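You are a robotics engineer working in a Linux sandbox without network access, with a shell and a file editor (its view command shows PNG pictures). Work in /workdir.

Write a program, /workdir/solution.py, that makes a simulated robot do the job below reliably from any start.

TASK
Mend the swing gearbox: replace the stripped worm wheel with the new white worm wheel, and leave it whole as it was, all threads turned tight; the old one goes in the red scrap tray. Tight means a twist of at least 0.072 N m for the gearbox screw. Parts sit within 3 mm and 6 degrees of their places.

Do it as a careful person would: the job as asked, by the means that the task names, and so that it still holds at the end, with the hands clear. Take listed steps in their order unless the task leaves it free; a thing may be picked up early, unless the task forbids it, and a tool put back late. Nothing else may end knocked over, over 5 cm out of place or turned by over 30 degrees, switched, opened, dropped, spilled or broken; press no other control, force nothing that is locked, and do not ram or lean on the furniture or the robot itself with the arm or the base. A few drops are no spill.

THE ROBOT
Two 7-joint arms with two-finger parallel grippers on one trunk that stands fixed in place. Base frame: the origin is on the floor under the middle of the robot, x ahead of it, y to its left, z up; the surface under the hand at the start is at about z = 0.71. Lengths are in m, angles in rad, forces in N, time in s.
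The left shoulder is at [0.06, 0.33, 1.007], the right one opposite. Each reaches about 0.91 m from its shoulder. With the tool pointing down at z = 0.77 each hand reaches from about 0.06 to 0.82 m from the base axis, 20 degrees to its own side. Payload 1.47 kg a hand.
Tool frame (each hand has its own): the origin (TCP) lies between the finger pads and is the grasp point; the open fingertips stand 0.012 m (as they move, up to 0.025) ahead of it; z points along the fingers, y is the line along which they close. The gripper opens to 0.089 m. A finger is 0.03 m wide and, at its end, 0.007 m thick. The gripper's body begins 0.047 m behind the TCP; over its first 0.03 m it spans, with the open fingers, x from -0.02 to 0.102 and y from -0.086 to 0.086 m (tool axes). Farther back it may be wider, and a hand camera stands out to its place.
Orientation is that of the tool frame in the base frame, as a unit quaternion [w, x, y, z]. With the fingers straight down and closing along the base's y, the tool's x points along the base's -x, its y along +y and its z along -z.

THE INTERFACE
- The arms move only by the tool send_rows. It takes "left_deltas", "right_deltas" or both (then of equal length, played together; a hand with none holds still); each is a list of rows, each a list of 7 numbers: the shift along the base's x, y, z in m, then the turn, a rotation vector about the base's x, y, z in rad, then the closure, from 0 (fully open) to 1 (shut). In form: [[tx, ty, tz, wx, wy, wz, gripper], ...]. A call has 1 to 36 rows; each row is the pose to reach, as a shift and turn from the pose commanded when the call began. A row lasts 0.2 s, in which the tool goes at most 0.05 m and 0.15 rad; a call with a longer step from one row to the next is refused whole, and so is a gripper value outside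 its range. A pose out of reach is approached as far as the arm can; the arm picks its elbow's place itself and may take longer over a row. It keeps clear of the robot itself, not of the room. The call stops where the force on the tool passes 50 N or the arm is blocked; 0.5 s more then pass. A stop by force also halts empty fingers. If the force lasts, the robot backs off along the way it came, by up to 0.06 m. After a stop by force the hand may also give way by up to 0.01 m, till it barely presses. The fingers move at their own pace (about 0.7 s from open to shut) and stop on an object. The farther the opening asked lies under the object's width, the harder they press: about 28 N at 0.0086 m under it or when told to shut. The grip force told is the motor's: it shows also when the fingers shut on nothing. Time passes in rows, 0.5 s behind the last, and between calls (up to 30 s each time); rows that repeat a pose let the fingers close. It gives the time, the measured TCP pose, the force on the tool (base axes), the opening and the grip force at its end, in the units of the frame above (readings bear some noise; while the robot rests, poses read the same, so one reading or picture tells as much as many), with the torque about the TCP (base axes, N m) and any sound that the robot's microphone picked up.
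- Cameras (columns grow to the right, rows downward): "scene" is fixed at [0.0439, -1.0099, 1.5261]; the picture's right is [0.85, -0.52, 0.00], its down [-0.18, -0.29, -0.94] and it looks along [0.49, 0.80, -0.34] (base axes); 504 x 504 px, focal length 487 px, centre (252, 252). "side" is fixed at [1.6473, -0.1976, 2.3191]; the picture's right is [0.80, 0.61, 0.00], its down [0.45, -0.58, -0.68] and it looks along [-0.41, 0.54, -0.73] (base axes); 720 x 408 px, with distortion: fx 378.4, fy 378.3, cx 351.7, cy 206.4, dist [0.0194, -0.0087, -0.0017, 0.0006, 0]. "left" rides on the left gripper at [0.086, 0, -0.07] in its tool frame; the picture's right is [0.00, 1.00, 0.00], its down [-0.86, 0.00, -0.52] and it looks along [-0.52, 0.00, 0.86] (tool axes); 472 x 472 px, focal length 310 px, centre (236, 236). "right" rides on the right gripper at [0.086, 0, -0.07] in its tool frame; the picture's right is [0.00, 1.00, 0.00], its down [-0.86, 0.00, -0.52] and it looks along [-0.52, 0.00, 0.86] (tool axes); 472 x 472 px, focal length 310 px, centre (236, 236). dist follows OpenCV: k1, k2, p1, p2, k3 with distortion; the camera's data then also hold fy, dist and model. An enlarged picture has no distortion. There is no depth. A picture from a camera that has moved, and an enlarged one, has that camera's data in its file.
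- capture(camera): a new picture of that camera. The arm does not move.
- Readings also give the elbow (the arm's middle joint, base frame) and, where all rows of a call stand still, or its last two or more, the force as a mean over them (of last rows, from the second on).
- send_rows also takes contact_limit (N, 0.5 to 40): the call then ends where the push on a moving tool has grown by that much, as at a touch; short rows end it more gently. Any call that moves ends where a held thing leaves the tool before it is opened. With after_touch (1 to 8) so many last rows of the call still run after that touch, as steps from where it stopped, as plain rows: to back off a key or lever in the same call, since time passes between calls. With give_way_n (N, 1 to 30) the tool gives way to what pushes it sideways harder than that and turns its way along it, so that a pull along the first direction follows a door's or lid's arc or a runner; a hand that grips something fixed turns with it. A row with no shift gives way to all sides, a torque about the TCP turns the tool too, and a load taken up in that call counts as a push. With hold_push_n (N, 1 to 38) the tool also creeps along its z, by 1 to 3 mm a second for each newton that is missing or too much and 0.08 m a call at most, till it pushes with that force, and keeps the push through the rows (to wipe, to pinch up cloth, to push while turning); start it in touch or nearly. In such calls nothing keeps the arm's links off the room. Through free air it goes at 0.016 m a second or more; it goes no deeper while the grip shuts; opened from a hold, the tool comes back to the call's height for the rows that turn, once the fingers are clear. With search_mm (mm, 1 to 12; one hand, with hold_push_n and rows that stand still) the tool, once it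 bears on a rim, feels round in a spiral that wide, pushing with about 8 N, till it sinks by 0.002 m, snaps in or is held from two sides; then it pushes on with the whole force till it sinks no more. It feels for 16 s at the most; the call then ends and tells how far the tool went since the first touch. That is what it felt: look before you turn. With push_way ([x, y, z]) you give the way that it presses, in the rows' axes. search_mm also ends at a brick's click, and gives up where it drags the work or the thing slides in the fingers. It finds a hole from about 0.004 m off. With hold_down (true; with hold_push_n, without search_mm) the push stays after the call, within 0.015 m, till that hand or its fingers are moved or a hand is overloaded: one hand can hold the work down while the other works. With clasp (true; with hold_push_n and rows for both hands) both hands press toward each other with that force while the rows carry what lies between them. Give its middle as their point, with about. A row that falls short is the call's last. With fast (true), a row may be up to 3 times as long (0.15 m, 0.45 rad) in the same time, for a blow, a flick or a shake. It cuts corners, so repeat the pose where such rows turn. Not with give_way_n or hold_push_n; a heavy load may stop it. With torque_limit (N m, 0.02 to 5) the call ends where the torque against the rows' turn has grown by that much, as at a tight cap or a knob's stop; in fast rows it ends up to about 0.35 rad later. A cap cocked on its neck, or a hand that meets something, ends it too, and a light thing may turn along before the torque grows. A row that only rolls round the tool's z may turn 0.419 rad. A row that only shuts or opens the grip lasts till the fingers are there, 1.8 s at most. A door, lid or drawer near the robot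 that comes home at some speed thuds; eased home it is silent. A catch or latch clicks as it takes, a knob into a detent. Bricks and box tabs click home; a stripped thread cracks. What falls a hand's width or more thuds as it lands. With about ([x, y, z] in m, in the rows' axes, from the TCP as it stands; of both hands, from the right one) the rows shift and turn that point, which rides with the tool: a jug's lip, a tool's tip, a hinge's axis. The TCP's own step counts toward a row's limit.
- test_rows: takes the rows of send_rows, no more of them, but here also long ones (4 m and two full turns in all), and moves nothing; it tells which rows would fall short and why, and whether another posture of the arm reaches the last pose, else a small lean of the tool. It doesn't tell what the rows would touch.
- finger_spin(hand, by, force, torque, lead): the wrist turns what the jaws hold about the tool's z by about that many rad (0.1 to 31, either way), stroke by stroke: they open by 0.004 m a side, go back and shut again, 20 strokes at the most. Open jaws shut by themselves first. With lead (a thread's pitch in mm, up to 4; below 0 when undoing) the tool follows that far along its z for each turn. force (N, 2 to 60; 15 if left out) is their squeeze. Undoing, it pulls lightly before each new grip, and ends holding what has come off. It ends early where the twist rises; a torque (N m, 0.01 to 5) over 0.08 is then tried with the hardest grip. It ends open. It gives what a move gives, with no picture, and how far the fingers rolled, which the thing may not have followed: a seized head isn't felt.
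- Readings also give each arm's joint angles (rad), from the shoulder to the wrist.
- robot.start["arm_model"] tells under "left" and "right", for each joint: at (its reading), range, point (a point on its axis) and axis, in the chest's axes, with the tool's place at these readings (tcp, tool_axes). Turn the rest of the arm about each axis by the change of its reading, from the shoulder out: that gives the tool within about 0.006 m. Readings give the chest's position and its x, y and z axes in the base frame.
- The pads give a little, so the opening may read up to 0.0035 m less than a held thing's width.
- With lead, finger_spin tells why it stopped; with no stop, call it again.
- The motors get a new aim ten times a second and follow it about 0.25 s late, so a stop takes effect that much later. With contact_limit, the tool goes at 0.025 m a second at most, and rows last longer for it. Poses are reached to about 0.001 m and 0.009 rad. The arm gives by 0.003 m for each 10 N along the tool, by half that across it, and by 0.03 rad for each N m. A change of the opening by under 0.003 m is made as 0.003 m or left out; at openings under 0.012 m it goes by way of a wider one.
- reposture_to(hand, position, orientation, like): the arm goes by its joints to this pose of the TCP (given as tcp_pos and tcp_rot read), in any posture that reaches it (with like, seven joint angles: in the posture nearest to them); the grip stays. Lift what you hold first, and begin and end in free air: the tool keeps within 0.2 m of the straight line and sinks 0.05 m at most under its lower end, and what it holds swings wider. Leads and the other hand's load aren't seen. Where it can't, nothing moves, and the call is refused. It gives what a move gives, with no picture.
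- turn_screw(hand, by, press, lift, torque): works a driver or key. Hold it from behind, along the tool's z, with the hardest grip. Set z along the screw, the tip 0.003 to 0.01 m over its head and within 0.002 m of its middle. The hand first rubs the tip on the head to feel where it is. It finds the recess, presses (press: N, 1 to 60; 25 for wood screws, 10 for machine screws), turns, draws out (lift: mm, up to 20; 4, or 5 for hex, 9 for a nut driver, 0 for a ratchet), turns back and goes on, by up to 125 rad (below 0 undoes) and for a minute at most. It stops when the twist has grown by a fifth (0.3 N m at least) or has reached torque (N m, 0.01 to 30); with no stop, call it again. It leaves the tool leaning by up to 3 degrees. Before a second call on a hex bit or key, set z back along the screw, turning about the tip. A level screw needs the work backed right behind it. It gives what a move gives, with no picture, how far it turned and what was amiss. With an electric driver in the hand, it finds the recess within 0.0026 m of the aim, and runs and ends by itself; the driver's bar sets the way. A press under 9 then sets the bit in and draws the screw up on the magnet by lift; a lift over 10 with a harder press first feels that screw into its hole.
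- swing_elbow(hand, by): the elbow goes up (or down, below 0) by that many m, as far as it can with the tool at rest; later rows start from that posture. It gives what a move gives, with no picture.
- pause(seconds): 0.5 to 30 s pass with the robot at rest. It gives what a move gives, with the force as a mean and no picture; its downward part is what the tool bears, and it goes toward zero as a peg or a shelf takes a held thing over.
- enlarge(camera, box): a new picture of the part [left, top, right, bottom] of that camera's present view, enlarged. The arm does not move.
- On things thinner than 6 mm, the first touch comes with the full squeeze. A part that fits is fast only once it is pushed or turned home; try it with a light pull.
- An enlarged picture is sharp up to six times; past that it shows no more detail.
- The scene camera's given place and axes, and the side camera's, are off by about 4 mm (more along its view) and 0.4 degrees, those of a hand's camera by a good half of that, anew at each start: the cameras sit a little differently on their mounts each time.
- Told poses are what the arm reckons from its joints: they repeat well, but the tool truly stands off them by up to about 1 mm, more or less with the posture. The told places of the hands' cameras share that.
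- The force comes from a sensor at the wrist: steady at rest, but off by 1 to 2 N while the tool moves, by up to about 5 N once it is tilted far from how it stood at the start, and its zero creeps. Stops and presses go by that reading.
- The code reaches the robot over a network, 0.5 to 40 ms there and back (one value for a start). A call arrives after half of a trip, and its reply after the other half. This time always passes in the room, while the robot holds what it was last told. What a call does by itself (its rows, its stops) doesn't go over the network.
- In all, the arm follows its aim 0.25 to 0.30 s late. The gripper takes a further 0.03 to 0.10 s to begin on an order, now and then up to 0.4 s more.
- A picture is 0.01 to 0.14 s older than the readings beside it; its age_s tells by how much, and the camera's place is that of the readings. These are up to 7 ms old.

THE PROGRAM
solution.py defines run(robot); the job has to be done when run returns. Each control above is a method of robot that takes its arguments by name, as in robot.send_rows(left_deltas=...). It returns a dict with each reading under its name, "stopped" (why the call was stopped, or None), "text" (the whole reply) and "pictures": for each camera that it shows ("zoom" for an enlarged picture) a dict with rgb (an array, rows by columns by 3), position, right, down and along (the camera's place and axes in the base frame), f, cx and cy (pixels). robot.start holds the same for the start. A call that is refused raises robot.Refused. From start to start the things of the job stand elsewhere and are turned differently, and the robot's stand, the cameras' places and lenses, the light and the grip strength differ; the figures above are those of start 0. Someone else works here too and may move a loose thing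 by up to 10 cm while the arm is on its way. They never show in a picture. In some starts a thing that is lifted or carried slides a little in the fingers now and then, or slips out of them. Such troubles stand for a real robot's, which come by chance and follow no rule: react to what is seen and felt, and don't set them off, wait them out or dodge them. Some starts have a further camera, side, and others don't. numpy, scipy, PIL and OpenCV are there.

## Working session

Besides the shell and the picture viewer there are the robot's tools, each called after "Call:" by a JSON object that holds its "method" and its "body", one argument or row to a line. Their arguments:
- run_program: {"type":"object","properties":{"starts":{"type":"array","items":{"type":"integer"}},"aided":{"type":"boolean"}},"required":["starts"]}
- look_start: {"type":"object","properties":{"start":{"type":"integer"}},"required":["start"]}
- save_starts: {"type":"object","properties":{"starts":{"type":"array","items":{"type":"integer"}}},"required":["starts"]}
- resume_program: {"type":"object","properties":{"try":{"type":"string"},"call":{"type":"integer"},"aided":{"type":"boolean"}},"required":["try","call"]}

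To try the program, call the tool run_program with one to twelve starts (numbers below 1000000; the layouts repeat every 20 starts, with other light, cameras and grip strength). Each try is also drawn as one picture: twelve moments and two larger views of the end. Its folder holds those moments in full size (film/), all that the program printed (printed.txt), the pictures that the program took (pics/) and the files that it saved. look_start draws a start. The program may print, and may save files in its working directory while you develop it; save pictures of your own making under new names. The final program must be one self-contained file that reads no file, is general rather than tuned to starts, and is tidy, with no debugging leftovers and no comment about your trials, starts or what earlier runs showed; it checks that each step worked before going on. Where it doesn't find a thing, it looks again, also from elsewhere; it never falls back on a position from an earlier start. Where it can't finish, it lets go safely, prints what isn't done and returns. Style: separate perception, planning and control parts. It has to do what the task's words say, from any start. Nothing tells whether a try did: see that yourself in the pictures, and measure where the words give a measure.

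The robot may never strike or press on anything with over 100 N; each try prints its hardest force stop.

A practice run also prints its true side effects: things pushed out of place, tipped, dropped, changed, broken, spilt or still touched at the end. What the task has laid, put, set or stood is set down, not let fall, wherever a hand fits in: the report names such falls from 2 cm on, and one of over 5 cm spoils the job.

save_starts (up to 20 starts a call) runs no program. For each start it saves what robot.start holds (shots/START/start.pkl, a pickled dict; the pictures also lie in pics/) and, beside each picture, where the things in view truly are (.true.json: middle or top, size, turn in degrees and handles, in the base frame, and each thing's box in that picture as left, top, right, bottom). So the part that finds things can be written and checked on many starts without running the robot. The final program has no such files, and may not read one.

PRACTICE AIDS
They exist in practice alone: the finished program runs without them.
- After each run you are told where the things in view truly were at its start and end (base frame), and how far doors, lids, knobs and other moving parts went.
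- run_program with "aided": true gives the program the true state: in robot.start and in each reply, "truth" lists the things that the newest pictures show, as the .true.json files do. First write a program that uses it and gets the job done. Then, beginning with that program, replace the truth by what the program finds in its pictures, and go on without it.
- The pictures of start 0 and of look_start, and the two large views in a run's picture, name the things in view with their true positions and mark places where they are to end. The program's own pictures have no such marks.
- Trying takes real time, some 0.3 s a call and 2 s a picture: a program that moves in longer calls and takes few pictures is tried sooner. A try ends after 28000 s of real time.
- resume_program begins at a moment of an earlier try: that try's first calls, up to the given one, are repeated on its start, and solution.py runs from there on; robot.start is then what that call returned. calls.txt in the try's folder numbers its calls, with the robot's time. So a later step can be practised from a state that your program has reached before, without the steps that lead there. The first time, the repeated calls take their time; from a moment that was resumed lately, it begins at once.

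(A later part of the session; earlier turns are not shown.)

```bash
cd /workdir && sed -n 560,812p src/e_job.py
```

```text
        if not arm.feel_down(seat + SNAP_WAY * (part is KNOB), 4, 0.0012 if part is COVER else 0.0025):
            self.lift_off(part)
            raise Unfinished(f"the {part.name} does not go down to its seat")

    def release(self, part):
        self.right.grip(part.open_gap)
        self.right.rise(CRUISE)

    def remove(self, part):
        self.fetch(self.right, part)
        self.park()

    def mount(self, part):
        self.fetch(self.right, part)
        self.put_on(part)
        self.release(part)

    def mount_cover(self):
        """Put the cover on; see that its holes lie over the threaded ones, and feel that it lies flat."""
        self.mount(COVER)
        housing = self.scout.gearbox
        heading = work_heading(housing)
        seen = self.scout.sight_gearbox(housing.centre, housing.axis, 0.005, heading)[1]
        corners = laid_out(MOTOR_CORNERS, housing.centre, housing.axis)
        corner = at(min(corners, key=partial(stretch, "right")), PLATE_TOP)
        if (seen.count < 2 or abs(wrap(seen.axis - housing.axis)) > 0.025
                or self.right.feel_top(corner, nearest_heading("right", corner, housing.axis + np.pi / 2)) > 0.001):
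            self.grasp_on_spindle(COVER, heading)
            self.lift_off(COVER)
            raise Unfinished("the cover does not sit true on the housing")

    def mount_knob(self):
        """Set the knob on the spindle, press on it till it snaps home, and try it with a light pull."""
        arm = self.right
        if KNOB in self.scout.loose:
            self.mount(KNOB)
        gearbox = self.scout.inspect()[1]
        arm.feel_top(at(gearbox.centre, KNOB.seat + KNOB.height), work_heading(gearbox))
        arm.press(40, "snap")
        self.grasp_on_spindle(KNOB, arm.heading)
        seated = arm.aim
        fast = not arm.draw_up(0.003, 3, 0.0007)
        arm.move(seated, steady=True)
        self.release(KNOB)
        if not fast:
            raise Unfinished("the knob does not snap home")

    def scrap(self, part):
        """Bring a part to the tray; the right hand puts it within the reach of the left one."""
        scout, left = self.scout, self.left
        if part not in scout.loose or stretch("left", scout.loose[part].top) > 0.675:
            self.remove(part)
        self.right.rest()
        tray = scout.search_tray(WORK_AREAS["left"])
        if scout.loose[part].fallen:
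            lying = scout.locate_fallen(left, part)
            if length(lying.middle[:2] - tray) > 0.05:
                self.gleaner.seize(left, part, lying)
                self.gleaner.lay(tray, np.pi)
                scout.locate_fallen(left, part)
        else:
            scout.loose[part].heading = np.pi
            self.fetch(left, part)
            left.rise(part.clear)
            self.set_down(scout.search_tray(tray), TRAY_FLOOR)
        if length(scout.search_tray(tray) - scout.loose[part].top[:2]) > 0.05:
            raise Unfinished(f"the {part.name} is not in the tray")
        left.rest()


# ---------------------------------------------------------------------------------------------
# Working the screws
# ---------------------------------------------------------------------------------------------

PRESS = 17
TIGHT_TWIST = 0.18


class Screwdriver:
    """Brings the driver into the right hand, works it, and lays it back in its cradle.

    The right hand can pick it up only by the side, but has to work it from behind: the left hand
    holds it by its neck while the right one changes between the two grips. The handle is oval, so
    that its width between the fingers depends on how it has rolled.
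    """

    def __init__(self, scout):
        self.scout, self.left, self.right = scout, scout.left, scout.right
        self.taken = self.from_behind = False
        self.tip = DRIVER_REACH * UP
        self.misses = 0

    @property
    def neck(self):
        return handover_place(self.scout.cradle)

    def is_in(self, arm):
        return self.taken and arm.holds(HANDLE_WIDTH, play=0.008)

    def lift(self, place, heading, lean):
        """Take the lying driver by its handle, with the fingers at a place or as near to it as they get."""
        right = self.right
        right.travel(place + 0.045 * UP, heading, place[2] + 0.16, HANDLE_GAP)
        if right.move(lean=lean, contact_limit=8) or right.touch(place, 4, slow=0.02):
            right.move(right.aim + 0.003 * UP)
        if right.place[2] < place[2] + 0.015:
            right.grip(0)
        self.taken, self.from_behind = True, False
        if not self.is_in(right):
            right.grip(HANDLE_GAP)
            raise Missing("the fingers did not find the screwdriver")
        right.rise(right.aim[2] + 0.04 + 0.08 * length(lean), step=0.01)

    def lay(self, *grip):
        right, (place, heading, _) = self.right, handle_pose(self.scout.cradle, *grip)
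        right.travel(place + 0.035 * UP, heading)
        right.touch(place - 0.009 * UP, 3, slow=0.024)
        right.grip(HANDLE_GAP)
        right.rise(CRUISE)
        self.scout.driver, self.taken = self.scout.cradle, False

    def tidy(self):
        """See that the driver lies in its cradle, and bring it there if it does not."""
        scout = self.scout
        for _ in range(4):
            seen = scout.locate_driver()
            if seen.lies_like(scout.cradle):
                return
            grips = handle_grips(seen, scout.cradle, fixtures(scout.gearbox, scout.cradle))
            grip = grips[self.misses % len(grips)]
            place, heading, lean = handle_pose(seen, *grip)
            self.misses += 1
            self.lift(place - 0.005 * UP, heading, lean)
            self.misses = 0
            self.lay(*grip)
        raise Unfinished("the screwdriver does not lie in its cradle")

    def hand_to_left(self):
        left, right = self.left, self.right
        if self.from_behind:
            self.raise_tip()
            right.move(self.neck + 0.06 * UP, -np.pi / 2, np.zeros(3))
        else:
            place, lean = crosswise_pose(self.neck)
            right.travel(self.neck + [0.02, -0.19, -0.05], -np.pi / 2)
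            right.follow([right.pose(place - [0, 0.05, 0], lean=lean), right.pose(place, lean=lean)])
        left.travel(self.neck + [0, 0.26, 0.02], np.pi / 2, gap=0.06)
        left.move(self.neck + [0, 0.16, 0], lean=[-np.pi / 2, 0, 0])
        left.move(self.neck + [0, 0.06, 0])
        left.touch(self.neck + [0, 0.008, 0], 4)
        left.grip(0)
        if not self.is_in(left):
            self.withdraw_left()
            raise Missing("the left hand has missed the screwdriver")
        right.grip(0.055)

    def withdraw_left(self):
        self.left.grip(0.06)
        self.left.move(self.neck + [0, 0.16, 0])
        self.left.rest()

    def take_from_left(self, from_behind):
        right = self.right
        place, lean = (self.neck + 0.06 * UP, np.zeros(3)) if from_behind else crosswise_pose(self.neck)
        right.move(place, lean=lean, dwell=2)
        right.grip(0)
        if not self.is_in(right):
            right.grip(0.055)
            raise Missing("the right hand has missed the screwdriver")
        self.from_behind = from_behind
        self.withdraw_left()

    def fetch(self):
        if not self.is_in(self.left) and not self.is_in(self.right):
            self.tidy()
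            self.lift(*handle_pose(self.scout.driver.cradled()))
        if self.is_in(self.right) and not self.from_behind:
            self.hand_to_left()
        if not self.is_in(self.right):
            self.take_from_left(from_behind=True)

    def put_down(self):
        """Lay the driver in its cradle if a hand holds it."""
        right = self.right
        if self.is_in(right) and self.from_behind:
            self.hand_to_left()
        if self.is_in(self.left):
            self.take_from_left(from_behind=False)
        if self.is_in(right):
            if length(right.lean) > 1:
                right.follow([right.pose(right.aim - [0, 0.05, 0]),
                              right.pose(self.neck + [0.02, -0.19, -0.05], lean=np.zeros(3))])
            self.lay()

    @property
    def tip_place(self):
        return self.right.place + self.right.axes @ self.tip

    def bring_tip(self, goal, heading, dwell=0):
        place, lean = driver_pose(goal, self.tip, heading)
        self.right.move(place, heading, lean, dwell=dwell)

    def raise_tip(self):
        self.bring_tip(at(self.tip_place, max(self.tip_place[2], TIP_CRUISE)), self.right.heading)

    def carry_tip(self, goal, heading):
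        self.raise_tip()
        self.bring_tip(at(goal, TIP_CRUISE), heading)
        self.bring_tip(goal, heading, dwell=1)

    def measure_tip(self, heading):
        """Find the driver's tip in the tool's axes: its length by touch, the rest by sight."""
        arm, board = self.right, board_spot(self.scout.cradle)
        self.carry_tip(at(board, BOARD_TOP + 0.03), heading)
        if not arm.touch(arm.aim - 0.042 * UP, 2, slow=0.02):
            raise Unfinished("the screwdriver's tip is not to be felt")
        ahead = (arm.place[2] - BOARD_TOP + 0.0005) / -arm.axes[2, 2]
        for aside in (0.02, -0.02):
            self.bring_tip(at(board + aside * unit(heading), BOARD_TOP + 0.06), heading, dwell=1)
            near = arm.place + ahead * arm.axes[:, 2]
            view = arm.look(near, 0.02)
            pixel = find_tip(view, near)
            if pixel is not None:
                eye, ray = (view.eye - arm.place) @ arm.axes, view.ray(pixel) @ arm.axes
                self.tip = eye + ray * (ahead - eye[2]) / ray[2]
                return
        raise Unfinished("the screwdriver's tip is not to be seen")

    def aim_at(self, screw):
        """Bring the driver's tip just over a screw's head."""
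        head = at(self.scout.gearbox.holes[screw], HEAD_TOP + self.scout.lifts[screw])
        heading = azimuth("right", head) + 1.4
        self.measure_tip(heading)
        self.carry_tip(head + 0.03 * UP, heading)
        head, score = find_part(self.right.look(head, 0.02), SCREW, head, 0.006, by_colour=False)[0]
        if score < 0.6:
            raise Unfinished("a screw's head is not to be seen")
        for _ in range(5):
            self.bring_tip(head + 0.006 * UP, heading)
            if length((self.tip_place - head)[:2]) < 0.0008:
                break

    def loosen(self, screw):
        self.aim_at(screw)
        self.right.turn_screw(by=-4, press=PRESS, lift=4)
        self.bring_tip(self.tip_place + 0.02 * UP, self.right.heading)

    def tighten(self, screw):
        """Drive a screw home and turn on till the wrist feels it tight; tells whether it did."""
        arm, tight = self.right, False
        self.aim_at(screw)
        if "twist" in arm.turn_screw(by=60, press=PRESS, lift=4, torque=0.12):
            slack = arm.twist
```

```bash
cd /workdir && cat src/a_head.py src/c_plan.py
```

```text
"""Mend the swing gearbox of a pedestal fan: swap its stripped worm wheel for the new one.

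The right hand takes the gearbox apart and builds it up again. The left hand holds the motor
down while the knob is pulled, brings the old wheel to the tray, and holds the screwdriver while
the right hand changes its grip on it.
"""
from contextlib import suppress
from dataclasses import dataclass, replace
from functools import partial
from itertools import permutations, product

import cv2
import numpy as np
from scipy.optimize import least_squares
from scipy.spatial.transform import Rotation

# ---------------------------------------------------------------------------------------------
# Geometry
# ---------------------------------------------------------------------------------------------

UP = np.array([0.0, 0.0, 1.0])


class Unfinished(Exception):
    """A step of the job could not be done."""


class Slipped(Unfinished):
    """What the hand was to hold is not, or no longer, between its fingers."""


class Missing(Unfinished):
    """A thing is not where it was looked for."""


class OutOfReach(Unfinished):
    """The arm, in the posture that it has, does not get to a pose."""


def wrap(angle):
    return (angle + np.pi) % (2 * np.pi) - np.pi


def unit(angle):
    return np.array([np.cos(angle), np.sin(angle)])


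def bearing(vector):
    return float(np.arctan2(vector[1], vector[0]))


def length(vector):
    return float(np.linalg.norm(vector))


def at(xy, z):
    return np.array([xy[0], xy[1], z])


def turn(rotation_vector):
    return Rotation.from_rotvec(rotation_vector).as_matrix()


def tool_axes(heading, lean=(0, 0, 0)):
    """Axes of a tool that points down, camera side toward heading, and is then turned by lean."""
    c, s = unit(heading)
    return turn(lean) @ np.array([[c, s, 0], [s, -c, 0], [0, 0, -1.0]])


def lean_towards(direction, angle):
    """The lean that brings the wrist toward a compass direction."""
    return angle * at(unit(direction + np.pi / 2), 0)


# ---------------------------------------------------------------------------------------------
# The shapes of the hand and of the work (m)
# ---------------------------------------------------------------------------------------------

FULL_GAP = 0.089
FINGERTIP = 0.0248
FINGER_WIDTH = 0.03
FINGER_BOXES = np.array([[[-0.015, -0.008, 0.012], [0.015, 0.008, FINGERTIP]],
                         [[-0.015, -0.014, -0.005], [0.015, 0.014, 0.012]],
                         [[-0.015, -0.035, -0.047], [0.015, 0.035, -0.005]]])
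BODY_BOXES = np.array([[[-0.02, -0.086, -0.077], [0.102, 0.086, -0.047]],
                       [[-0.045, -0.086, -0.3], [0.102, 0.086, -0.077]]])
CAMERA_PLACE = np.array([0.086, 0.0, -0.07])
CAMERA_AXES = np.array([[0, 1, 0], [-0.856, 0, -0.517], [-0.517, 0, 0.856]])
CHEST = 1.007
SHOULDERS = {"left": np.array([0.06, 0.33]), "right": np.array([0.06, -0.33])}

TABLE = 0.71
BOARD_TOP = TABLE + 0.008
FOOT_TOP = TABLE + 0.014
TRAY_FLOOR = TABLE + 0.004
HOUSING_TOP = TABLE + 0.063
SPINDLE_TOP = TABLE + 0.113
PLATE = 0.0037
PLATE_TOP = HOUSING_TOP + PLATE
PLATE_EDGE = 0.038
HEAD = 0.0036
HEAD_TOP = PLATE_TOP + HEAD
PITCH = 0.0007
THREAD = 0.005
RACK_TOP = BOARD_TOP + 0.007
SCREW_LAYOUT = np.array([[0.030, 0.031], [-0.030, 0.031], [-0.030, -0.031]])
MOTOR_CORNERS = np.array([[0.027, 0.022], [0.027, -0.022]])
RACK_LAYOUT = np.array([[-0.032, 0], [0, 0], [0.032, 0]])
DRIVER_AXIS = TABLE + 0.0235
DRIVER_SLOPE = np.radians(3.4)
HANDLE_WIDTH = 0.029
HANDLE_GAP = 0.052
SHAFT_RADIUS = 0.003
DRIVER_REACH = 0.176

# Upright boxes as (along, across, half the length, half the width, top, whether a part can lie on it).
# Those of the motor count from the spindle, the others from the screwdriver's butt.
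MOTOR_BLOCKS = ((0.05, 0, 0.1, 0.055, FOOT_TOP, True),
                (0, 0, 0.039, 0.038, PLATE_TOP, True),
                (0, 0, 0.0135, 0.0135, TABLE + 0.126, False),
                (0.085, -0.016, 0.037, 0.034, TABLE + 0.088, False),
                (0.09, -0.016, 0.06, 0.008, TABLE + 0.06, False))
BOARD_BLOCKS = ((0.102, 0.048, 0.1125, 0.08, BOARD_TOP, True),
                (0.152, 0.093, 0.045, 0.009, RACK_TOP, True),
                (0.032, 0.083, 0.006, 0.006, BOARD_TOP + 0.022, False),
                (0.042, 0, 0.005, 0.02, BOARD_TOP + 0.012, False))
DRIVER_BLOCKS = ((0.055, 0, 0.055, 0.016, DRIVER_AXIS + 0.016, False),
                 (0.155, 0, 0.05, 0.006, DRIVER_AXIS, False))
EASEL_BLOCKS = tuple((-0.14, 0.25 + 0.65 * height, 0.21, 0.1, TABLE + height + 0.03, False)
                     for height in np.arange(0, 0.25, 0.03))

WHOLE, FAR, NEAR = 0, 1, -1
EITHER, BRIGHT, DARK = 0, 1, -1


@dataclass(frozen=True)
class Rim:
    """A circular edge: how far under the top it lies, which half shows, how its inside looks."""
    radius: float
    drop: float = 0.0
    arc: int = WHOLE
    shade: int = EITHER


@dataclass(frozen=True)
class Shape:
    """A turned part's outline as (height, radius) steps, and the tilts at which it can lie.

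    Heights count from the middle of its widest stretch, which is where a fallen part is gripped.
    """
    outline: tuple
    tilts: tuple

    @property
    def width(self):
        return 2 * max(radius for _, radius in self.outline)

    @property
    def thickness(self):
        return 2 * max(height for height, radius in self.outline if 2 * radius == self.width)

    def extent(self, angle):
        """How far the part reaches from its middle in a direction that makes an angle with its foot end."""
        return max(radius * np.sin(angle) - height * np.cos(angle) for height, radius in self.outline)


def shape(outline_mm, tilts_degrees):
    return Shape(tuple((height / 1000, radius / 1000) for height, radius in outline_mm),
                 tuple(np.radians(tilts_degrees)))


@dataclass(frozen=True)
class Part:
    """A part of the gearbox: its size, how deep the fingers take it, and where its foot sits."""
    name: str
    height: float
    width: float
    depth: float
    seat: float
    colour: str
    rims: tuple
    shape: Shape = None
    slack: float = 0.016

    @property
    def hang(self):
        """How far the foot hangs under the grasp point."""
        return FINGERTIP + self.height - self.depth

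    @property
    def open_gap(self):
        return self.width + self.slack

    @property
    def clear(self):
        """The height of the grasp point at which the foot passes well over the spindle."""
        return SPINDLE_TOP + 0.018 + self.hang


WHEEL_RIMS = (Rim(0.0074), Rim(0.003, shade=DARK))
WHEEL_SHAPE = shape([(-9.5, 7.3), (-5, 7.3), (-5, 14), (5, 14), (5, 7.4), (26.5, 7.4)], [0, 33, 108, 180])
KNOB = Part("knob", 0.026, 0.0216, 0.019, TABLE + 0.100, "white",
            (Rim(0.009, shade=BRIGHT), Rim(0.0109, 0.0023, shade=BRIGHT)),
            shape([(-19, 7.6), (-7, 7.6), (-4.7, 10.9), (4.7, 10.9), (7, 9)], [0, 78, 90, 180]))
COVER = Part("cover", 0.031, 0.0268, 0.017, HOUSING_TOP, "grey",
             (Rim(0.0135), Rim(0.0029, shade=DARK)))
COLLAR = Part("collar", 0.010, 0.0187, 0.0088, TABLE + 0.080, "yellow",
              (Rim(0.0095), Rim(0.003, 0.0003)),
              shape([(-5, 9.5), (5, 9.5)], [0, 90]))
OLD_WHEEL = Part("stripped wheel", 0.036, 0.0145, 0.015, TABLE + 0.044, "yellow", WHEEL_RIMS, WHEEL_SHAPE)
NEW_WHEEL = Part("white wheel", 0.036, 0.0145, 0.015, TABLE + 0.044, "white", WHEEL_RIMS, WHEEL_SHAPE)
SCREW = Part("screw", 0.015, 0.0087, 0.006, HEAD_TOP + THREAD - 0.015, "grey",
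             (Rim(0.0036, shade=BRIGHT), Rim(0.0027, shade=DARK),
              Rim(0.0045, 0.001, FAR, BRIGHT), Rim(0.0045, HEAD, NEAR)),
             shape([(-12.4, 1.9), (-11.6, 2.5), (-1.5, 2.5), (-1.5, 4.5), (1.5, 4.5), (2.6, 3.6)], [0, 77, 180]),
             slack=0.0065)
HELD_SCREW = replace(SCREW, rims=(Rim(0.0045, 0.001, FAR), Rim(0.0028)))
THREADED_HOLE = (Rim(0.0024, shade=DARK),)
PLAIN_HOLE = (Rim(0.0028, shade=DARK),)
COVERED_HOLE = (Rim(0.0028),)


# ---------------------------------------------------------------------------------------------
# Planning
# ---------------------------------------------------------------------------------------------

ROLL_RANGE = 2.45
HALF_STROKE = 2.25
STROKE_RISE = PITCH * HALF_STROKE / np.pi
MOST_LEAN = np.radians(70)
HOVER = 0.08
CRUISE = TABLE + 0.2
LOW = CRUISE - 0.03
TIP_CRUISE = SPINDLE_TOP + 0.012
LOOKOUT = TABLE + 0.32
RESTS = {"left": np.array([0.33, 0.45, 1.0]), "right": np.array([0.33, -0.42, 1.0])}
WORK_AREAS = {"left": np.array([0.55, 0.15]), "right": np.array([0.52, -0.17])}


def azimuth(side, xy):
    return bearing(np.asarray(xy)[:2] - SHOULDERS[side])


def stretch(side, xy):
    return np.linalg.norm(np.asarray(xy)[..., :2] - SHOULDERS[side], axis=-1)


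def reach(z):
    """How far from its shoulder a hand that points down gets at a height."""
    return np.sqrt(0.715 ** 2 - (z - 0.746) ** 2)


def tool_pose(model, joints):
    """The tool's place and axes at some joint angles, by the arm's model."""
    place, axes = np.array(model["tcp"]), np.transpose(model["tool_axes"])
    for k in reversed(range(7)):
        pivot, swing = np.array(model["point"][k]), turn((joints[k] - model["at"][k]) * np.array(model["axis"][k]))
        place, axes = pivot + swing @ (place - pivot), swing @ axes
    return place + CHEST * UP, axes


def nearest_heading(side, xy, wish):
    """The heading nearest to a wish that the wrist can take at a place."""
    return azimuth(side, xy) + np.clip(wrap(wish - azimuth(side, xy)), -ROLL_RANGE, ROLL_RANGE)


def within_reach(side, xy, z):
    """The place nearest to xy that the hand can take at a height."""
    distance = np.clip(stretch(side, xy), 0.28, reach(z) - 0.005)
    return at(SHOULDERS[side] + distance * unit(azimuth(side, xy)), z)


def lookouts(side, near):
    """High poses from which to search around a place, the most promising first."""
    ahead = azimuth(side, near)
    for shift, wish in (([0, 0], np.pi), ([0, 0], ahead + 1.3), ([0, 0], ahead - 1.3),
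                        ([0, 0.15], np.pi), ([0, -0.15], np.pi), ([-0.12, 0], ahead)):
        place = within_reach(side, near + shift + 0.04 * unit(wish), LOOKOUT)
        yield place, nearest_heading(side, place, wish)


def surroundings(xy, distance, rings=1):
    """A place, and then rings of places around it that lie about a distance apart."""
    return [xy] + [xy + ring * distance * unit(k * np.pi / 3 / ring)
                   for ring in range(1, rings + 1) for k in range(6 * ring)]


def square_heading(gearbox, wish):
    """The heading nearest to a wish that is square to the cover's edges."""
    return wish + wrap(4 * (gearbox.axis - wish)) / 4


def work_heading(gearbox):
    """A square heading with the camera on the side away from the shoulder."""
    return square_heading(gearbox, azimuth("right", gearbox.centre) + 0.75)


def screw_heading(gearbox, screw):
    """A heading at which both fingers pass by the cover's boss on their way to a screw."""
    ahead = azimuth("right", gearbox.holes[screw])
    return ahead + wrap(2 * (bearing(gearbox.holes[screw] - gearbox.centre) - ahead)) / 2


def cover_heading(gearbox, cover):
    """A heading square to the loose cover's edges that suits the wrist there and on the gearbox."""
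    fits = work_heading(gearbox) - gearbox.axis + np.array([0, -1, 1, 2]) * np.pi / 2
    return next(cover.axis + fit for fit in fits
                if all(abs(wrap(pose.axis + fit - azimuth("right", pose.centre))) < ROLL_RANGE - 0.1
                       for pose in (gearbox, cover)))


def inspection_place(side, centre, heading, z):
    """Where the hand stands for its camera to look almost straight down on a place at a height."""
    return within_reach(side, centre - 0.048 * unit(heading), max(z + 0.138, LOW))


def board_axes(driver):
    """The directions along the driver as it lies on its board, and across to the board's back."""
    aside = unit(driver.direction + np.pi / 2)
    return np.array([unit(driver.direction), aside * np.sign(aside[0])])


def motor_distance(gearbox, places):
    """How far places lie from the line that runs from the spindle to the motor's far end."""
    offset = places - gearbox.centre
    along = np.clip(offset @ unit(gearbox.axis), 0, 0.11)
    return np.linalg.norm(offset - along[..., None] * unit(gearbox.axis), axis=-1)


def board_distance(driver, places):
    offset = (places - driver.butt) @ board_axes(driver).T - [0.105, 0.048]
    return np.linalg.norm((np.abs(offset) - [0.115, 0.08]).clip(0), axis=-1)


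def is_on_bench(cradle, xy):
    along, across = board_axes(cradle) @ (xy - cradle.butt)
    return along < 0.3 and across > -0.31


def free_spot(grid, clutter_map, gearbox, driver, taken, room, sides):
    """A bare spot of the bench in front of the work, near the gearbox and in reach of the sides.

    taken lists (place, room) for the spots that are in use.
    """
    size = 2 * int((room + 0.025) / grid.step) + 1
    cost = grid.distances(gearbox.centre) + 2 * cv2.blur(np.float32(clutter_map), (size, size))
    ahead = grid.places[..., 0] - driver.butt[0]
    allowed = (ahead > -0.22) & (ahead < 0.04) & (grid.places[..., 0] > 0.22)
    allowed &= (motor_distance(gearbox, grid.places) > 0.135) & (board_distance(driver, grid.places) > room + 0.015)
    allowed &= motor_distance(gearbox, grid.places + 0.1 * unit(work_heading(gearbox))) > 0.07
    for side in sides:
        forward, distance = grid.places[..., 0] - SHOULDERS[side][0], stretch(side, grid.places)
        allowed &= (distance > 0.3) & (distance < 0.66) & (forward > 0.45 * distance)
    for place, other_room in taken:
        allowed &= grid.distances(place) > room + other_room + 0.035
    if not allowed.any():
        raise Unfinished("there is no room on the bench to put a part down")
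    return grid.places[allowed][np.argmin(cost[allowed])]


@dataclass
class Block:
    """Something that stands on the bench, taken for an upright box."""
    centre: np.ndarray
    axis: float
    half: tuple
    top: float
    flat: bool = False

    def distance(self, points):
        """How far points lie outside the box; below 0 inside it."""
        offset = (points[..., :2] - self.centre) @ np.array([unit(self.axis), unit(self.axis + np.pi / 2)]).T
        return np.maximum(np.max(np.abs(offset) - self.half, axis=-1), points[..., 2] - self.top)


def blocks_at(rows, origin, axis):
    return [Block(laid_out(np.array(row[:2]), origin, axis), axis, row[2:4], *row[4:]) for row in rows]


def fixtures(gearbox, cradle, driver=None):
    """The motor, the board, the easel behind them and, if it is given, the screwdriver, as blocks."""
    return (blocks_at(MOTOR_BLOCKS, gearbox.centre, gearbox.axis)
            + blocks_at(BOARD_BLOCKS + EASEL_BLOCKS, cradle.butt, cradle.direction)
            + (blocks_at(DRIVER_BLOCKS, driver.butt, driver.direction) if driver else []))


def floors_around(xy, blocks):
    """The heights on which a thing can lie at a place or close to it."""
    return {max([TABLE] + [block.top for block in blocks if block.flat and block.distance(at(place, TABLE)) < 0])
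            for place in surroundings(xy, 0.016)}


def room_at(points, blocks):
    """How widely points keep clear of blocks."""
    return min(np.min(block.distance(points)) for block in blocks)


def hand_room(place, heading, lean, gap, blocks):
    """How widely the hand in a pose keeps clear of blocks."""
    boxes = np.vstack([FINGER_BOXES + [[0, -gap / 2, 0], [0, gap / 2, 0]], BODY_BOXES])
    shares = np.indices((9, 9, 9)).reshape(3, -1).T / 8
    points = boxes[:, :1] + shares * (boxes[:, 1:] - boxes[:, :1])
    return room_at(place + points @ tool_axes(heading, lean).T, blocks)


def passing_height(start, goal, blocks):
    """The lowest height at which the laden hand gets from one place to another, turning as it likes."""
    way = np.linspace(at(start, TABLE), at(goal, TABLE), 20)
    needs = [block.top + over for block in blocks for radius, over in ((0.055, 0.06), (0.145, -0.03))
             if room_at(way, [block]) < radius]
    return min(max([TABLE + 0.08, *needs]), CRUISE)


def is_in_the_open(xy, gearbox, cradle):
    """Whether the hand can move about low over a place."""
    return motor_distance(gearbox, xy) > 0.125 and xy[0] < cradle.butt[0] + 0.08


@dataclass
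class Pinch:
    """A grip from above on a fallen part; twist is the heading's angle from where the part's top points.

    In a righting grip the part's foot end juts from the fingers' edge, and leaning the hand stands it up.
    """
    place: np.ndarray
    heading: float
    width: float
    gap: float
    twist: float
    righting: bool


def pinches(side, part, lying, blocks):
    """The best grip on a fallen part for each of some headings; first those that keep clear of blocks."""
    def crowding(pinch):
        return max(0, 0.002 - hand_room(pinch.place + 0.002 * UP, pinch.heading, np.zeros(3), pinch.gap, blocks))

    def extents(way):
        angle = np.arccos(lying.axes[:2, 2] @ way)
        return shape.extent(angle), shape.extent(np.pi - angle)

    shape, found = part.shape, []
    jut, overhang = (FINGER_WIDTH - shape.thickness) / 2 - 0.0025, FINGER_WIDTH / 2 - 0.0065
    z = lying.middle[2] + FINGERTIP - min(0.006, shape.extent(lying.tilt) - 0.0005)
    nearest = min(blocks, key=lambda block: block.distance(lying.middle))
    square = wrap(nearest.axis - lying.direction + np.radians([0, 180, 90, -90]))
    for aside in (*np.radians([0, 180, 90, -90, 30, -30, 150, -150]), *square, *np.radians([60, -60, 120, -120])):
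        heading = nearest_heading(side, lying.middle, lying.direction + aside)
        across = unit(heading + np.pi / 2)
        (before, beyond), (behind, ahead) = extents(across), extents(unit(heading))
        middle, width = lying.middle[:2] + (beyond - before) / 2 * across, before + beyond
        gap, twist = width + part.slack / 2 + 0.005, aside if 0 < lying.tilt < 3 else 0
        choices = [Pinch(at(middle + shift * unit(heading), z), heading, width, gap, twist, twist == 0 and shift == jut)
                   for shift in (jut * np.cos(twist), 0, 0.006, -0.006, 0.012, -0.012,
                                 overhang + ahead, -overhang - behind)]
        if abs(wrap(heading - lying.direction - aside)) < 0.15:
            found.append(min(choices, key=crowding))
    return sorted(found, key=lambda pinch: (crowding(pinch), not pinch.righting))


def leaning(point, held, heading, angle):
    """The pose that brings a held point (tool axes) to a place, with the fingers raised toward the heading."""
    lean = lean_towards(heading + np.pi, angle)
    return point - tool_axes(heading, lean) @ held, heading, lean


def leaning_headings(point, held, angle, gap, blocks):
    """The headings at which the right hand has room to lean over a point by an angle, the handiest first."""
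    return [heading for heading in azimuth("right", point) + np.r_[1.3, 1.0, 1.6, 0.75:-1.8:-0.25]
            if all(hand_room(*leaning(point + rise * UP, held, heading, lean), gap, blocks) > 0.002
                   for rise, lean in ((0, angle), (0.03, angle / 2), (0.03, 0)))]


@dataclass
class HoldDown:
    """A way for the left hand to press on the cover from one side, with its fingers shut."""
    side: float
    heading: float
    lean: np.ndarray
    press: np.ndarray

    def backed_off(self, outward, upward):
        return self.press + at(outward * unit(self.side), upward)


def hold_downs(gearbox):
    """Ways to hold the gearbox down that pass by the motor's body, the handiest first."""
    for offset in np.radians([35, 50, 25, 70, 90, -55, -70, 110, -90]):
        side = gearbox.axis % (2 * np.pi) + offset
        lean = lean_towards(side, np.radians(60))
        for roll in (np.pi / 2, -np.pi / 2):
            heading = nearest_heading("left", gearbox.centre, side + roll)
            fingertip = at(gearbox.centre + 0.028 * unit(side), PLATE_TOP + 0.006)
            if abs(wrap(heading - side - roll)) < 0.2:
                yield HoldDown(side, heading, lean, fingertip - FINGERTIP * tool_axes(heading, lean)[:, 2])


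def driver_pose(tip_goal, tip, heading):
    """The place and the lean that bring the driver's tip (tool axes) to a goal, upright if in reach."""
    short = stretch("right", tip_goal) - (reach(tip_goal[2] + tip[2]) - 0.003)
    lean = lean_towards(azimuth("right", tip_goal) + np.pi, max(0, short) / 0.43)
    return tip_goal - tool_axes(heading, lean) @ tip, lean


def handle_pose(driver, along=0.022, reverse=False):
    """The place, heading and lean at which the right hand grips the lying driver by its handle."""
    lean = lean_towards(driver.direction, driver.slope)
    place = driver.point(along) + turn(lean) @ (0.013 * UP)
    return place, nearest_heading("right", place, driver.direction + np.pi * reverse), lean


def handle_grips(driver, cradle, blocks):
    """The grips (along, reverse) with which to bring the lying driver to its cradle, the roomiest first."""
    def crowding(lying, grip):
        place, heading, lean = handle_pose(lying, *grip)
        return max(0, -hand_room(place + 0.007 * UP, heading, lean, HANDLE_GAP, blocks))

    grips = [(along, reverse) for along in (0.022, 0.088) for reverse in (False, True)
             if abs(wrap(handle_pose(driver, along, reverse)[1] - driver.direction - np.pi * reverse)) < 0.01]
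    return sorted(grips, key=lambda grip: crowding(driver, grip) + crowding(cradle, grip))


def board_spot(driver):
    """A bare place on the board, behind the driver's cradle."""
    return driver.butt + [0.1, 0.035] @ board_axes(driver)


def rack_place(driver):
    """Where on the board the middle of the screw rack is to be expected."""
    return driver.butt + [0.152, 0.093] @ board_axes(driver)


def turning_place(driver):
    """A place of the bench in front of the board, beside which the right wrist can hang over the edge."""
    return driver.butt + [0.17, -0.11] @ board_axes(driver)


def handover_place(driver):
    """Where the driver's neck is while it passes from hand to hand: well within the bench's edges."""
    return at([min(driver.butt[0] - 0.02, 0.52), driver.butt[1] + 0.08], TABLE + 0.29)


def crosswise_pose(neck):
    """The place and the lean at which the right hand holds the driver upright by its side."""
    lean = np.array([np.pi / 2 - DRIVER_SLOPE, 0, 0])
    return neck + 0.068 * UP + turn(lean) @ (0.0125 * UP), lean
```

```bash
cd /workdir && cat src/b_sight.py
```

```text
# ---------------------------------------------------------------------------------------------
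# Perception
# ---------------------------------------------------------------------------------------------

class Camera:
    """What is learnt about one camera: its colour gains, and its mounting error in its own axes."""

    def __init__(self, picture):
        pixels = picture["rgb"].reshape(-1, 3).astype(float)
        pixels = pixels[(pixels[:, 1] > 35) & (pixels.max(axis=1) < 245)]
        grey = np.median(pixels / pixels[:, 1:2], axis=0) * np.median(pixels[:, 1])
        self.gains = np.float32(0.35 / grey)
        self.mount = np.zeros(6)
        self.focal, self.middle = picture["f"], picture["cx"]

    def box_around(self, point, radius):
        """The square of the picture that shows a ball around a point given in the tool's axes."""
        seen = CAMERA_AXES @ (point - CAMERA_PLACE)
        half = int(np.clip(self.focal * radius / seen[2], 40, self.middle))
        column, row = np.clip(self.middle + self.focal * seen[:2] / seen[2], half, 2 * self.middle - half)
        return [int(column) - half, int(row) - half, int(column) + half, int(row) + half]

    def view(self, picture):
        return View(picture, self.gains, self.mount)

    def calibrate(self, sightings):
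        """Fit the mounting error to (view, pattern) pairs of the seated screws; tells whether they agree."""
        def misfit(guess):
            mount, true_places = guess[:6], laid_out(SCREW_LAYOUT, guess[6:8], guess[8])
            errors = [mount[:3] / [0.002, 0.002, 0.0045], mount[3:] / 0.004]
            for view, pattern in sightings:
                mended = View(view.picture, self.gains, mount)
                for seen, true in zip(pattern.places[pattern.visible], true_places[pattern.visible]):
                    errors.append((mended.ground(view.pixel(at(seen, HEAD_TOP)), HEAD_TOP) - true) / 0.0003)
            return np.concatenate(errors)

        first = sightings[0][1]
        fit = least_squares(misfit, [*self.mount, *first.centre, first.axis], x_scale=0.001)
        if fit.cost < 30:
            self.mount = fit.x[:6]
        return fit.cost < 30


class View:
    """A picture together with the place and the axes of the camera that took it."""

    def __init__(self, picture, gains, mount):
        told = np.array([picture["right"], picture["down"], picture["along"]]).T
        self.picture, self.gains = picture, gains
        self.image = picture["rgb"].astype(np.float32) * gains
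        self.eye = np.array(picture["position"]) + told @ mount[:3]
        self.axes = told @ turn(mount[3:])
        self.focal = picture["f"]
        self.middle = np.array([picture["cx"], picture["cy"]]) - 0.5

    def pixel(self, points):
        seen = (points - self.eye) @ self.axes
        return self.middle + self.focal * seen[..., :2] / np.maximum(seen[..., 2:], 1e-6)

    def ray(self, pixel):
        return self.axes @ np.append((np.asarray(pixel) - self.middle) / self.focal, 1)

    def ground(self, pixel, z):
        ray = self.ray(pixel)
        return (self.eye + ray * (z - self.eye[2]) / ray[2])[:2]

    def grain(self, point):
        """The size of one pixel at a point."""
        return length(point - self.eye) / self.focal

    def from_above(self, grid, z):
        """The picture laid on a level plane, and which cells of the grid it covers."""
        levels = np.full((grid.count, grid.count), z)
        pixels = self.pixel(np.dstack([grid.places, levels])).astype(np.float32)
        image = cv2.remap(self.image, pixels, None, cv2.INTER_LINEAR, borderMode=cv2.BORDER_REPLICATE)
        return image, ((pixels >= 0) & (pixels <= np.array(self.image.shape[1::-1]) - 1)).all(axis=2)


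class Grid:
    """A square of cells around a centre; rows run along x and columns along y."""

    def __init__(self, centre, half, step):
        self.centre, self.step = np.asarray(centre)[:2], step
        self.count = 2 * int(half / step) + 1
        self.corner = self.centre - step * (self.count // 2)
        self.places = self.corner + step * np.moveaxis(np.indices((self.count, self.count)), 0, -1)

    def cell(self, xy):
        cell = np.rint((xy - self.corner) / self.step).astype(int).clip(0, self.count - 1)
        return cell[..., 0], cell[..., 1]

    def distances(self, xy):
        return np.linalg.norm(self.places - xy, axis=2)

    def peak(self, scores, near, within):
        """The best place within a distance of a point, and its score."""
        allowed = np.where(self.distances(near) <= within, scores, -np.inf)
        cell = np.unravel_index(np.argmax(allowed), allowed.shape)
        return self.places[cell], float(allowed[cell])

    def peaks(self, scores, near, within, count, apart):
        """The best places, one after the other, that lie some way apart."""
        for _ in range(count):
            xy, score = self.peak(scores, near, within)
            yield xy, score
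            scores = np.where(self.distances(xy) < apart, 0, scores)


def blur(image, sigma):
    return cv2.GaussianBlur(np.float32(image), (0, 0), sigma)


def correlate(field, kernel):
    """The real part of the correlation of a complex field with a complex kernel."""
    return sum(cv2.filter2D(np.float32(take(field)), -1, np.float32(take(kernel)),
                            borderType=cv2.BORDER_CONSTANT) for take in (np.real, np.imag))


def colour_mask(image, colour):
    """Which pixels of a balanced image have a colour."""
    red, green, blue = np.moveaxis(blur(image, 1), -1, 0)
    warmth = (red - blue) / (red + blue + 0.03)
    redness = (red - green) / (red + green + 0.03)
    return {
        "white": (np.abs(warmth) < 0.18) & (green > 0.48),
        "grey": np.abs(warmth) < 0.14,
        "yellow": (warmth > 0.14) & (redness < 0.6 * warmth),
        "red": (redness > 0.25) & (redness > 0.8 * warmth),
        "blue": warmth < -0.17,
    }[colour]


def tinted(view, image, part):
    """Which pixels of an image from a view have a part's colour, or are too bright to tell."""
    return colour_mask(image, part.colour) | (image[..., 0] > 250 * view.gains[0])


def edge_field(view, grid, z):
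    """The slopes of the picture on a level plane, scaled so that a clear edge is above 1 in any light."""
    image, covered = view.from_above(grid, z)
    along_x, along_y = np.gradient(blur(image, 1.2), axis=(0, 1))
    slope = (along_x + 1j * along_y) * covered[..., None]
    energy = np.mean(np.abs(slope) ** 2, axis=2)
    contrast = blur(energy, 2.5) + 3 * np.median(energy[covered] if covered.any() else 0) + 2e-6
    return slope / np.sqrt(contrast)[..., None]


def rim_scores(view, grid, rims, top):
    """For each cell, how well the picture's edges follow the rims of a thing that stands there."""
    away = bearing(grid.centre - view.eye[:2])
    total = 0
    for rim in rims:
        slope = edge_field(view, grid, top - rim.drop)
        cells = rim.radius / grid.step
        rows, columns = np.mgrid[-int(cells) - 3:int(cells) + 4, -int(cells) - 3:int(cells) + 4]
        angle = np.arctan2(columns, rows)
        ring = np.exp(-(np.hypot(rows, columns) - cells) ** 2) * (rim.arc * np.cos(angle - away) >= 0)
        ring /= ring.sum()
        if rim.shade == EITHER:
            total += correlate(np.mean(slope ** 2, axis=2), ring * np.exp(2j * angle))
        else:
            total += correlate(np.mean(slope * np.abs(slope), axis=2), -rim.shade * ring * np.exp(1j * angle))
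    return total / len(rims)


def find_part(view, part, near, within, count=1, by_colour=True):
    """The likeliest places of an upright part's top around a point, as (place, score) pairs."""
    grid = Grid(near, within + part.width / 2 + 0.003, max(0.8 * view.grain(near), 0.00018))
    scores = rim_scores(view, grid, part.rims, near[2])
    if by_colour:
        image = view.from_above(grid, near[2])[0]
        scores = scores * np.minimum(1, 1.6 * blur(tinted(view, image, part), part.width / 4 / grid.step))
    return [(at(xy, near[2]), score) for xy, score in grid.peaks(scores, near[:2], within, count, part.width)]


@dataclass
class Lying:
    """A part as it has come to rest: its middle, its axis's tilt, and where its top end points."""
    middle: np.ndarray
    tilt: float
    direction: float
    score: float = 0.0

    @property
    def axes(self):
        return turn(self.direction * UP) @ turn([0, self.tilt, 0])


def find_oddments(view, part, near, within, count):
    """The places where something of a part's size and colour stands out most from the ground around it."""
    grid, z = Grid(near, within, 0.001), TABLE + part.shape.width / 2
    size = part.shape.width / grid.step
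    image, covered = view.from_above(grid, z)
    shades = np.uint8(np.clip(150 * np.sqrt(image), 0, 255))
    contrast = np.linalg.norm(shades - np.float32(cv2.medianBlur(shades, 2 * int(1.5 * size) + 1)), axis=2)
    odd = np.minimum(1, contrast / 40) * tinted(view, image, part) * covered
    scores = (blur(odd, size / 3) - 1.7 * blur(odd, size)) * (1 - grid.distances(grid.centre) / 3 / within)
    return [at(xy, z) for xy, _ in grid.peaks(scores, grid.centre, within, count, part.height)]


def outline(view, part, lying, step):
    """The edge that a lying part shows on the level plane through its middle, as a kernel."""
    around = np.linspace(0, 2 * np.pi, 24, endpoint=False)
    circles = np.array([np.c_[radius * unit(around).T, 0 * around + height] for height, radius in part.shape.outline])
    rays = lying.middle + circles @ lying.axes.T - view.eye
    cells = (view.eye + rays * (lying.middle[2] - view.eye[2]) / rays[..., 2:] - lying.middle)[..., 1::-1] / step
    half = int(np.abs(cells).max()) + 4
    mask = np.zeros((6 * half + 3,) * 2, np.uint8)
    for ends in zip(cells, cells[1:]):
        cv2.fillConvexPoly(mask, cv2.convexHull(np.int32(3 * (np.vstack(ends) + half) + 1.5)), 1)
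    along_x, along_y = np.gradient(blur(mask, 1.5)[1::3, 1::3])
    slope = along_x + 1j * along_y
    return slope ** 2 / np.sum(np.abs(slope) ** 2)


def find_lying(views, part, near, within, floors, turns=36):
    """The way of lying around a place that best fits a part's outline in views that agree to a millimetre."""
    step = max(part.shape.width / 40, *(0.8 * view.grain(near) for view in views))
    grid = Grid(near, within + part.height, step)
    window = np.ones((2 * int(0.0008 / step) + 1,) * 2)
    fields = {}

    def fit(guess):
        z = guess.middle[2]
        if z not in fields:
            fields[z] = [np.mean(edge_field(view, grid, z) ** 2, axis=2) for view in views]
        fits = [correlate(field, outline(view, part, guess, step)) for view, field in zip(views, fields[z])]
        scores = np.mean([0.8 * cv2.dilate(each, window) + 0.2 * each for each in fits], axis=0)
        xy, score = grid.peak(scores, near[:2], within)
        return Lying(at(xy, z), guess.tilt, guess.direction, score)

    def best(guesses):
        return max(map(fit, guesses), key=lambda lying: lying.score)

    rough = best(Lying(at(near, floor + part.shape.extent(tilt)), tilt, 2 * np.pi * k / turns)
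                 for floor in floors for tilt in part.shape.tilts for k in range(turns if 0 < tilt < 3 else 1))
    return best(Lying(rough.middle, rough.tilt, rough.direction + aside) for aside in np.linspace(-4, 4, 7) / turns)


def crossing(sightings):
    """The point nearest to the lines of sight, given as (view, a point on the line) pairs."""
    across = [np.eye(3) - np.outer(point - view.eye, point - view.eye) / length(point - view.eye) ** 2
              for view, point in sightings]
    return np.linalg.solve(sum(across), sum(a @ view.eye for a, (view, _) in zip(across, sightings)))


def laid_out(layout, centre, axis):
    return centre + layout @ np.array([unit(axis), unit(axis + np.pi / 2)])


@dataclass
class Pattern:
    """Three screws or screw holes: the pose that fits them, and where and how well each is seen.

    The gearbox's centre is its spindle, and its axis points from there to the motor.
    """
    centre: np.ndarray
    axis: float
    holes: np.ndarray
    places: np.ndarray
    scores: np.ndarray

    @property
    def visible(self):
        return self.scores > 0.6

    @property
    def count(self):
        return int(np.sum(self.visible))


def find_pattern(view, layout, marks, near, within, axis=None):
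    """A layout of three marks, each given as (rims, height), around a place and turned about like axis."""
    grid = Grid(near, within + 0.052, max(0.8 * view.grain(at(near, marks[0][1])), 0.00025))
    play = 0.0008 + grid.step
    levels = {mark: rim_scores(view, grid, *mark) for mark in set(marks)}
    scores = [levels[mark] for mark in marks]
    window = np.ones((2 * int(play / grid.step) + 1,) * 2)
    spread = np.array([cv2.dilate(np.sqrt(level.clip(0, 1)), window) for level in scores])
    centres = Grid(near, within, play).places.reshape(-1, 1, 2)
    swing = np.clip(within / 0.04, 0.3, 0.7)
    angles = np.arange(-np.pi, np.pi, 0.02) if axis is None else axis + np.arange(-swing, swing, 0.02)
    fits = np.array([spread[(range(3), *grid.cell(laid_out(layout, centres, angle)))].sum(axis=1)
                     for angle in angles])
    best_angle, best_centre = np.unravel_index(np.argmax(fits), fits.shape)
    guesses = laid_out(layout, centres[best_centre], angles[best_angle])
    places, peaks = map(np.array, zip(*(grid.peak(level, guess, 2 * play) for level, guess in zip(scores, guesses))))
    weights = 2000 * peaks.clip(0.05, 1)[:, None] ** 2
    pose = least_squares(lambda p: ((laid_out(layout, p[:2], p[2]) - places) * weights).ravel(),
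                         [*centres[best_centre, 0], angles[best_angle]], loss="soft_l1").x
    return Pattern(pose[:2], pose[2], laid_out(layout, pose[:2], pose[2]), places, peaks)


def find_edge(view, centre, distance, facing):
    """The direction in which a level straight edge, a distance from a centre, truly faces, or None."""
    along, across = np.meshgrid(np.arange(-0.02, 0.02, 0.0005), np.arange(-0.003, 0.003, 0.0001))
    middle = centre + at(distance * unit(facing), 0)
    angles, steps = facing + np.arange(-0.15, 0.15, 0.002), []
    for angle in angles:
        band = middle + across[..., None] * at(unit(angle), 0) + along[..., None] * at(unit(angle + np.pi / 2), 0)
        profile = cv2.remap(view.image, np.float32(view.pixel(band)), None, cv2.INTER_LINEAR).mean(axis=(1, 2))
        steps.append(np.sum(np.diff(profile) ** 2))
    return angles[np.argmax(steps)] if max(steps) > 2 * np.median(steps) else None


def patches(view, grid, z, colour, smallest, largest):
    """The places (n by 2) of each patch of a colour whose area lies between two bounds."""
    image, covered = view.from_above(grid, z)
    mask = np.uint8(colour_mask(image, colour) & covered)
    count, labels = cv2.connectedComponents(cv2.morphologyEx(mask, cv2.MORPH_CLOSE, np.ones((7, 7))))
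    areas = np.bincount(labels.ravel()) * grid.step ** 2
    return [grid.places[labels == k] for k in range(1, count) if smallest < areas[k] < largest]


def find_tray(view, near, within):
    """The middle of the red tray, or None."""
    for patch in patches(view, Grid(near, within + 0.08, 0.0015), TABLE + 0.02, "red", 0.007, 0.02):
        middle, sides, _ = cv2.minAreaRect(np.float32(patch))
        if 0.095 < min(sides) and max(sides) < 0.135:
            return np.array(middle)
    return None


@dataclass
class Driver:
    """The screwdriver as it lies, by the middles of the two blue ends of its handle."""
    cap: np.ndarray
    neck: np.ndarray

    def __post_init__(self):
        self.misfit = abs(length(self.neck - self.cap) - 0.081)
        self.way = (self.neck - self.cap) / length(self.neck - self.cap)
        self.butt, self.direction = self.point(0)[:2], bearing(self.way)
        self.slope = np.arcsin(-self.way[2]) * (abs(self.way[2]) > 0.25)

    def point(self, along):
        return (self.cap + self.neck) / 2 + (along - 0.053) * self.way

    def cradled(self):
        """The driver at the same place, but at just the height that it has in its cradle."""
        return Driver(at(self.cap, DRIVER_AXIS), at(self.neck, DRIVER_AXIS))

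    def lies_like(self, other):
        return length(self.butt - other.butt) < 0.018 and abs(wrap(self.direction - other.direction)) < 0.13


def find_handles(view, near, within):
    """The pairs of blue patches that may be the driver's handle, taken to lie flat, the likeliest first."""
    blue = patches(view, Grid(near, within + 0.1, 0.0007), DRIVER_AXIS, "blue", 1.5e-4, 3e-3)
    found = []
    for cap, neck in permutations(blue, 2):
        span = neck.mean(axis=0) - cap.mean(axis=0)
        if 0.035 < length(span) < 0.15 and np.std(neck @ span) > np.std(cap @ span):
            found.append(Driver(at(cap.mean(axis=0), DRIVER_AXIS), at(neck.mean(axis=0), DRIVER_AXIS)))
    return sorted(found, key=lambda driver: driver.misfit)[:3]


def find_driver(views, near):
    """The screwdriver on which two views agree, or None; one that is propped up has an end on the bench."""
    def hovering(driver):
        return abs(min(driver.point(0.2)[2], driver.cap[2] - 0.015) - TABLE)

    for one, other in product(*(find_handles(view, near, 0.1) for view in views)):
        for ends in permutations((other.cap, other.neck)):
            seen = Driver(*(crossing(list(zip(views, end))) for end in zip((one.cap, one.neck), ends)))
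            if seen.misfit < 0.012 and TABLE < seen.point(0.05)[2] < TABLE + 0.17:
                return min(seen, Driver(seen.neck, seen.cap), key=hovering) if seen.slope else seen
    return None


def find_tip(view, near):
    """The pixel of the driver's tip, or None: where its shaft, rising from the picture's foot, ends."""
    half = round(SHAFT_RADIUS / view.grain(near))
    downward, across = np.abs(np.gradient(np.log(blur(view.image.mean(axis=2), 1.5) + 0.03)))
    sides = np.sqrt(np.roll(across, half, axis=1) * np.roll(across, -half, axis=1))
    stretch = cv2.blur(sides, (1, 2 * half + 1))
    ending = np.roll(stretch, -half, axis=0) - np.roll(stretch, half, axis=0)
    scores = np.sqrt(ending.clip(0) * cv2.blur(downward, (2 * half - 1, 1)))
    rows, columns = np.indices(scores.shape)
    expected = view.pixel(near)
    scores[np.hypot(columns - expected[0], rows - expected[1]) > 4 * half] = 0
    row, column = np.unravel_index(np.argmax(scores), scores.shape)
    return np.array([column, row]) if scores[row, column] > 0.012 else None


def clutter(view, grid):
    """For each cell, 1 where the bench shows colour or edges, 0 where it is bare, between if unseen."""
    image, covered = view.from_above(grid, TABLE)
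    edges = np.hypot(*np.gradient(np.log(blur(image.mean(axis=2), 0.7) + 0.05))) > 0.08
    return np.where(covered, edges | ~colour_mask(image, "grey"), 0.15)
```

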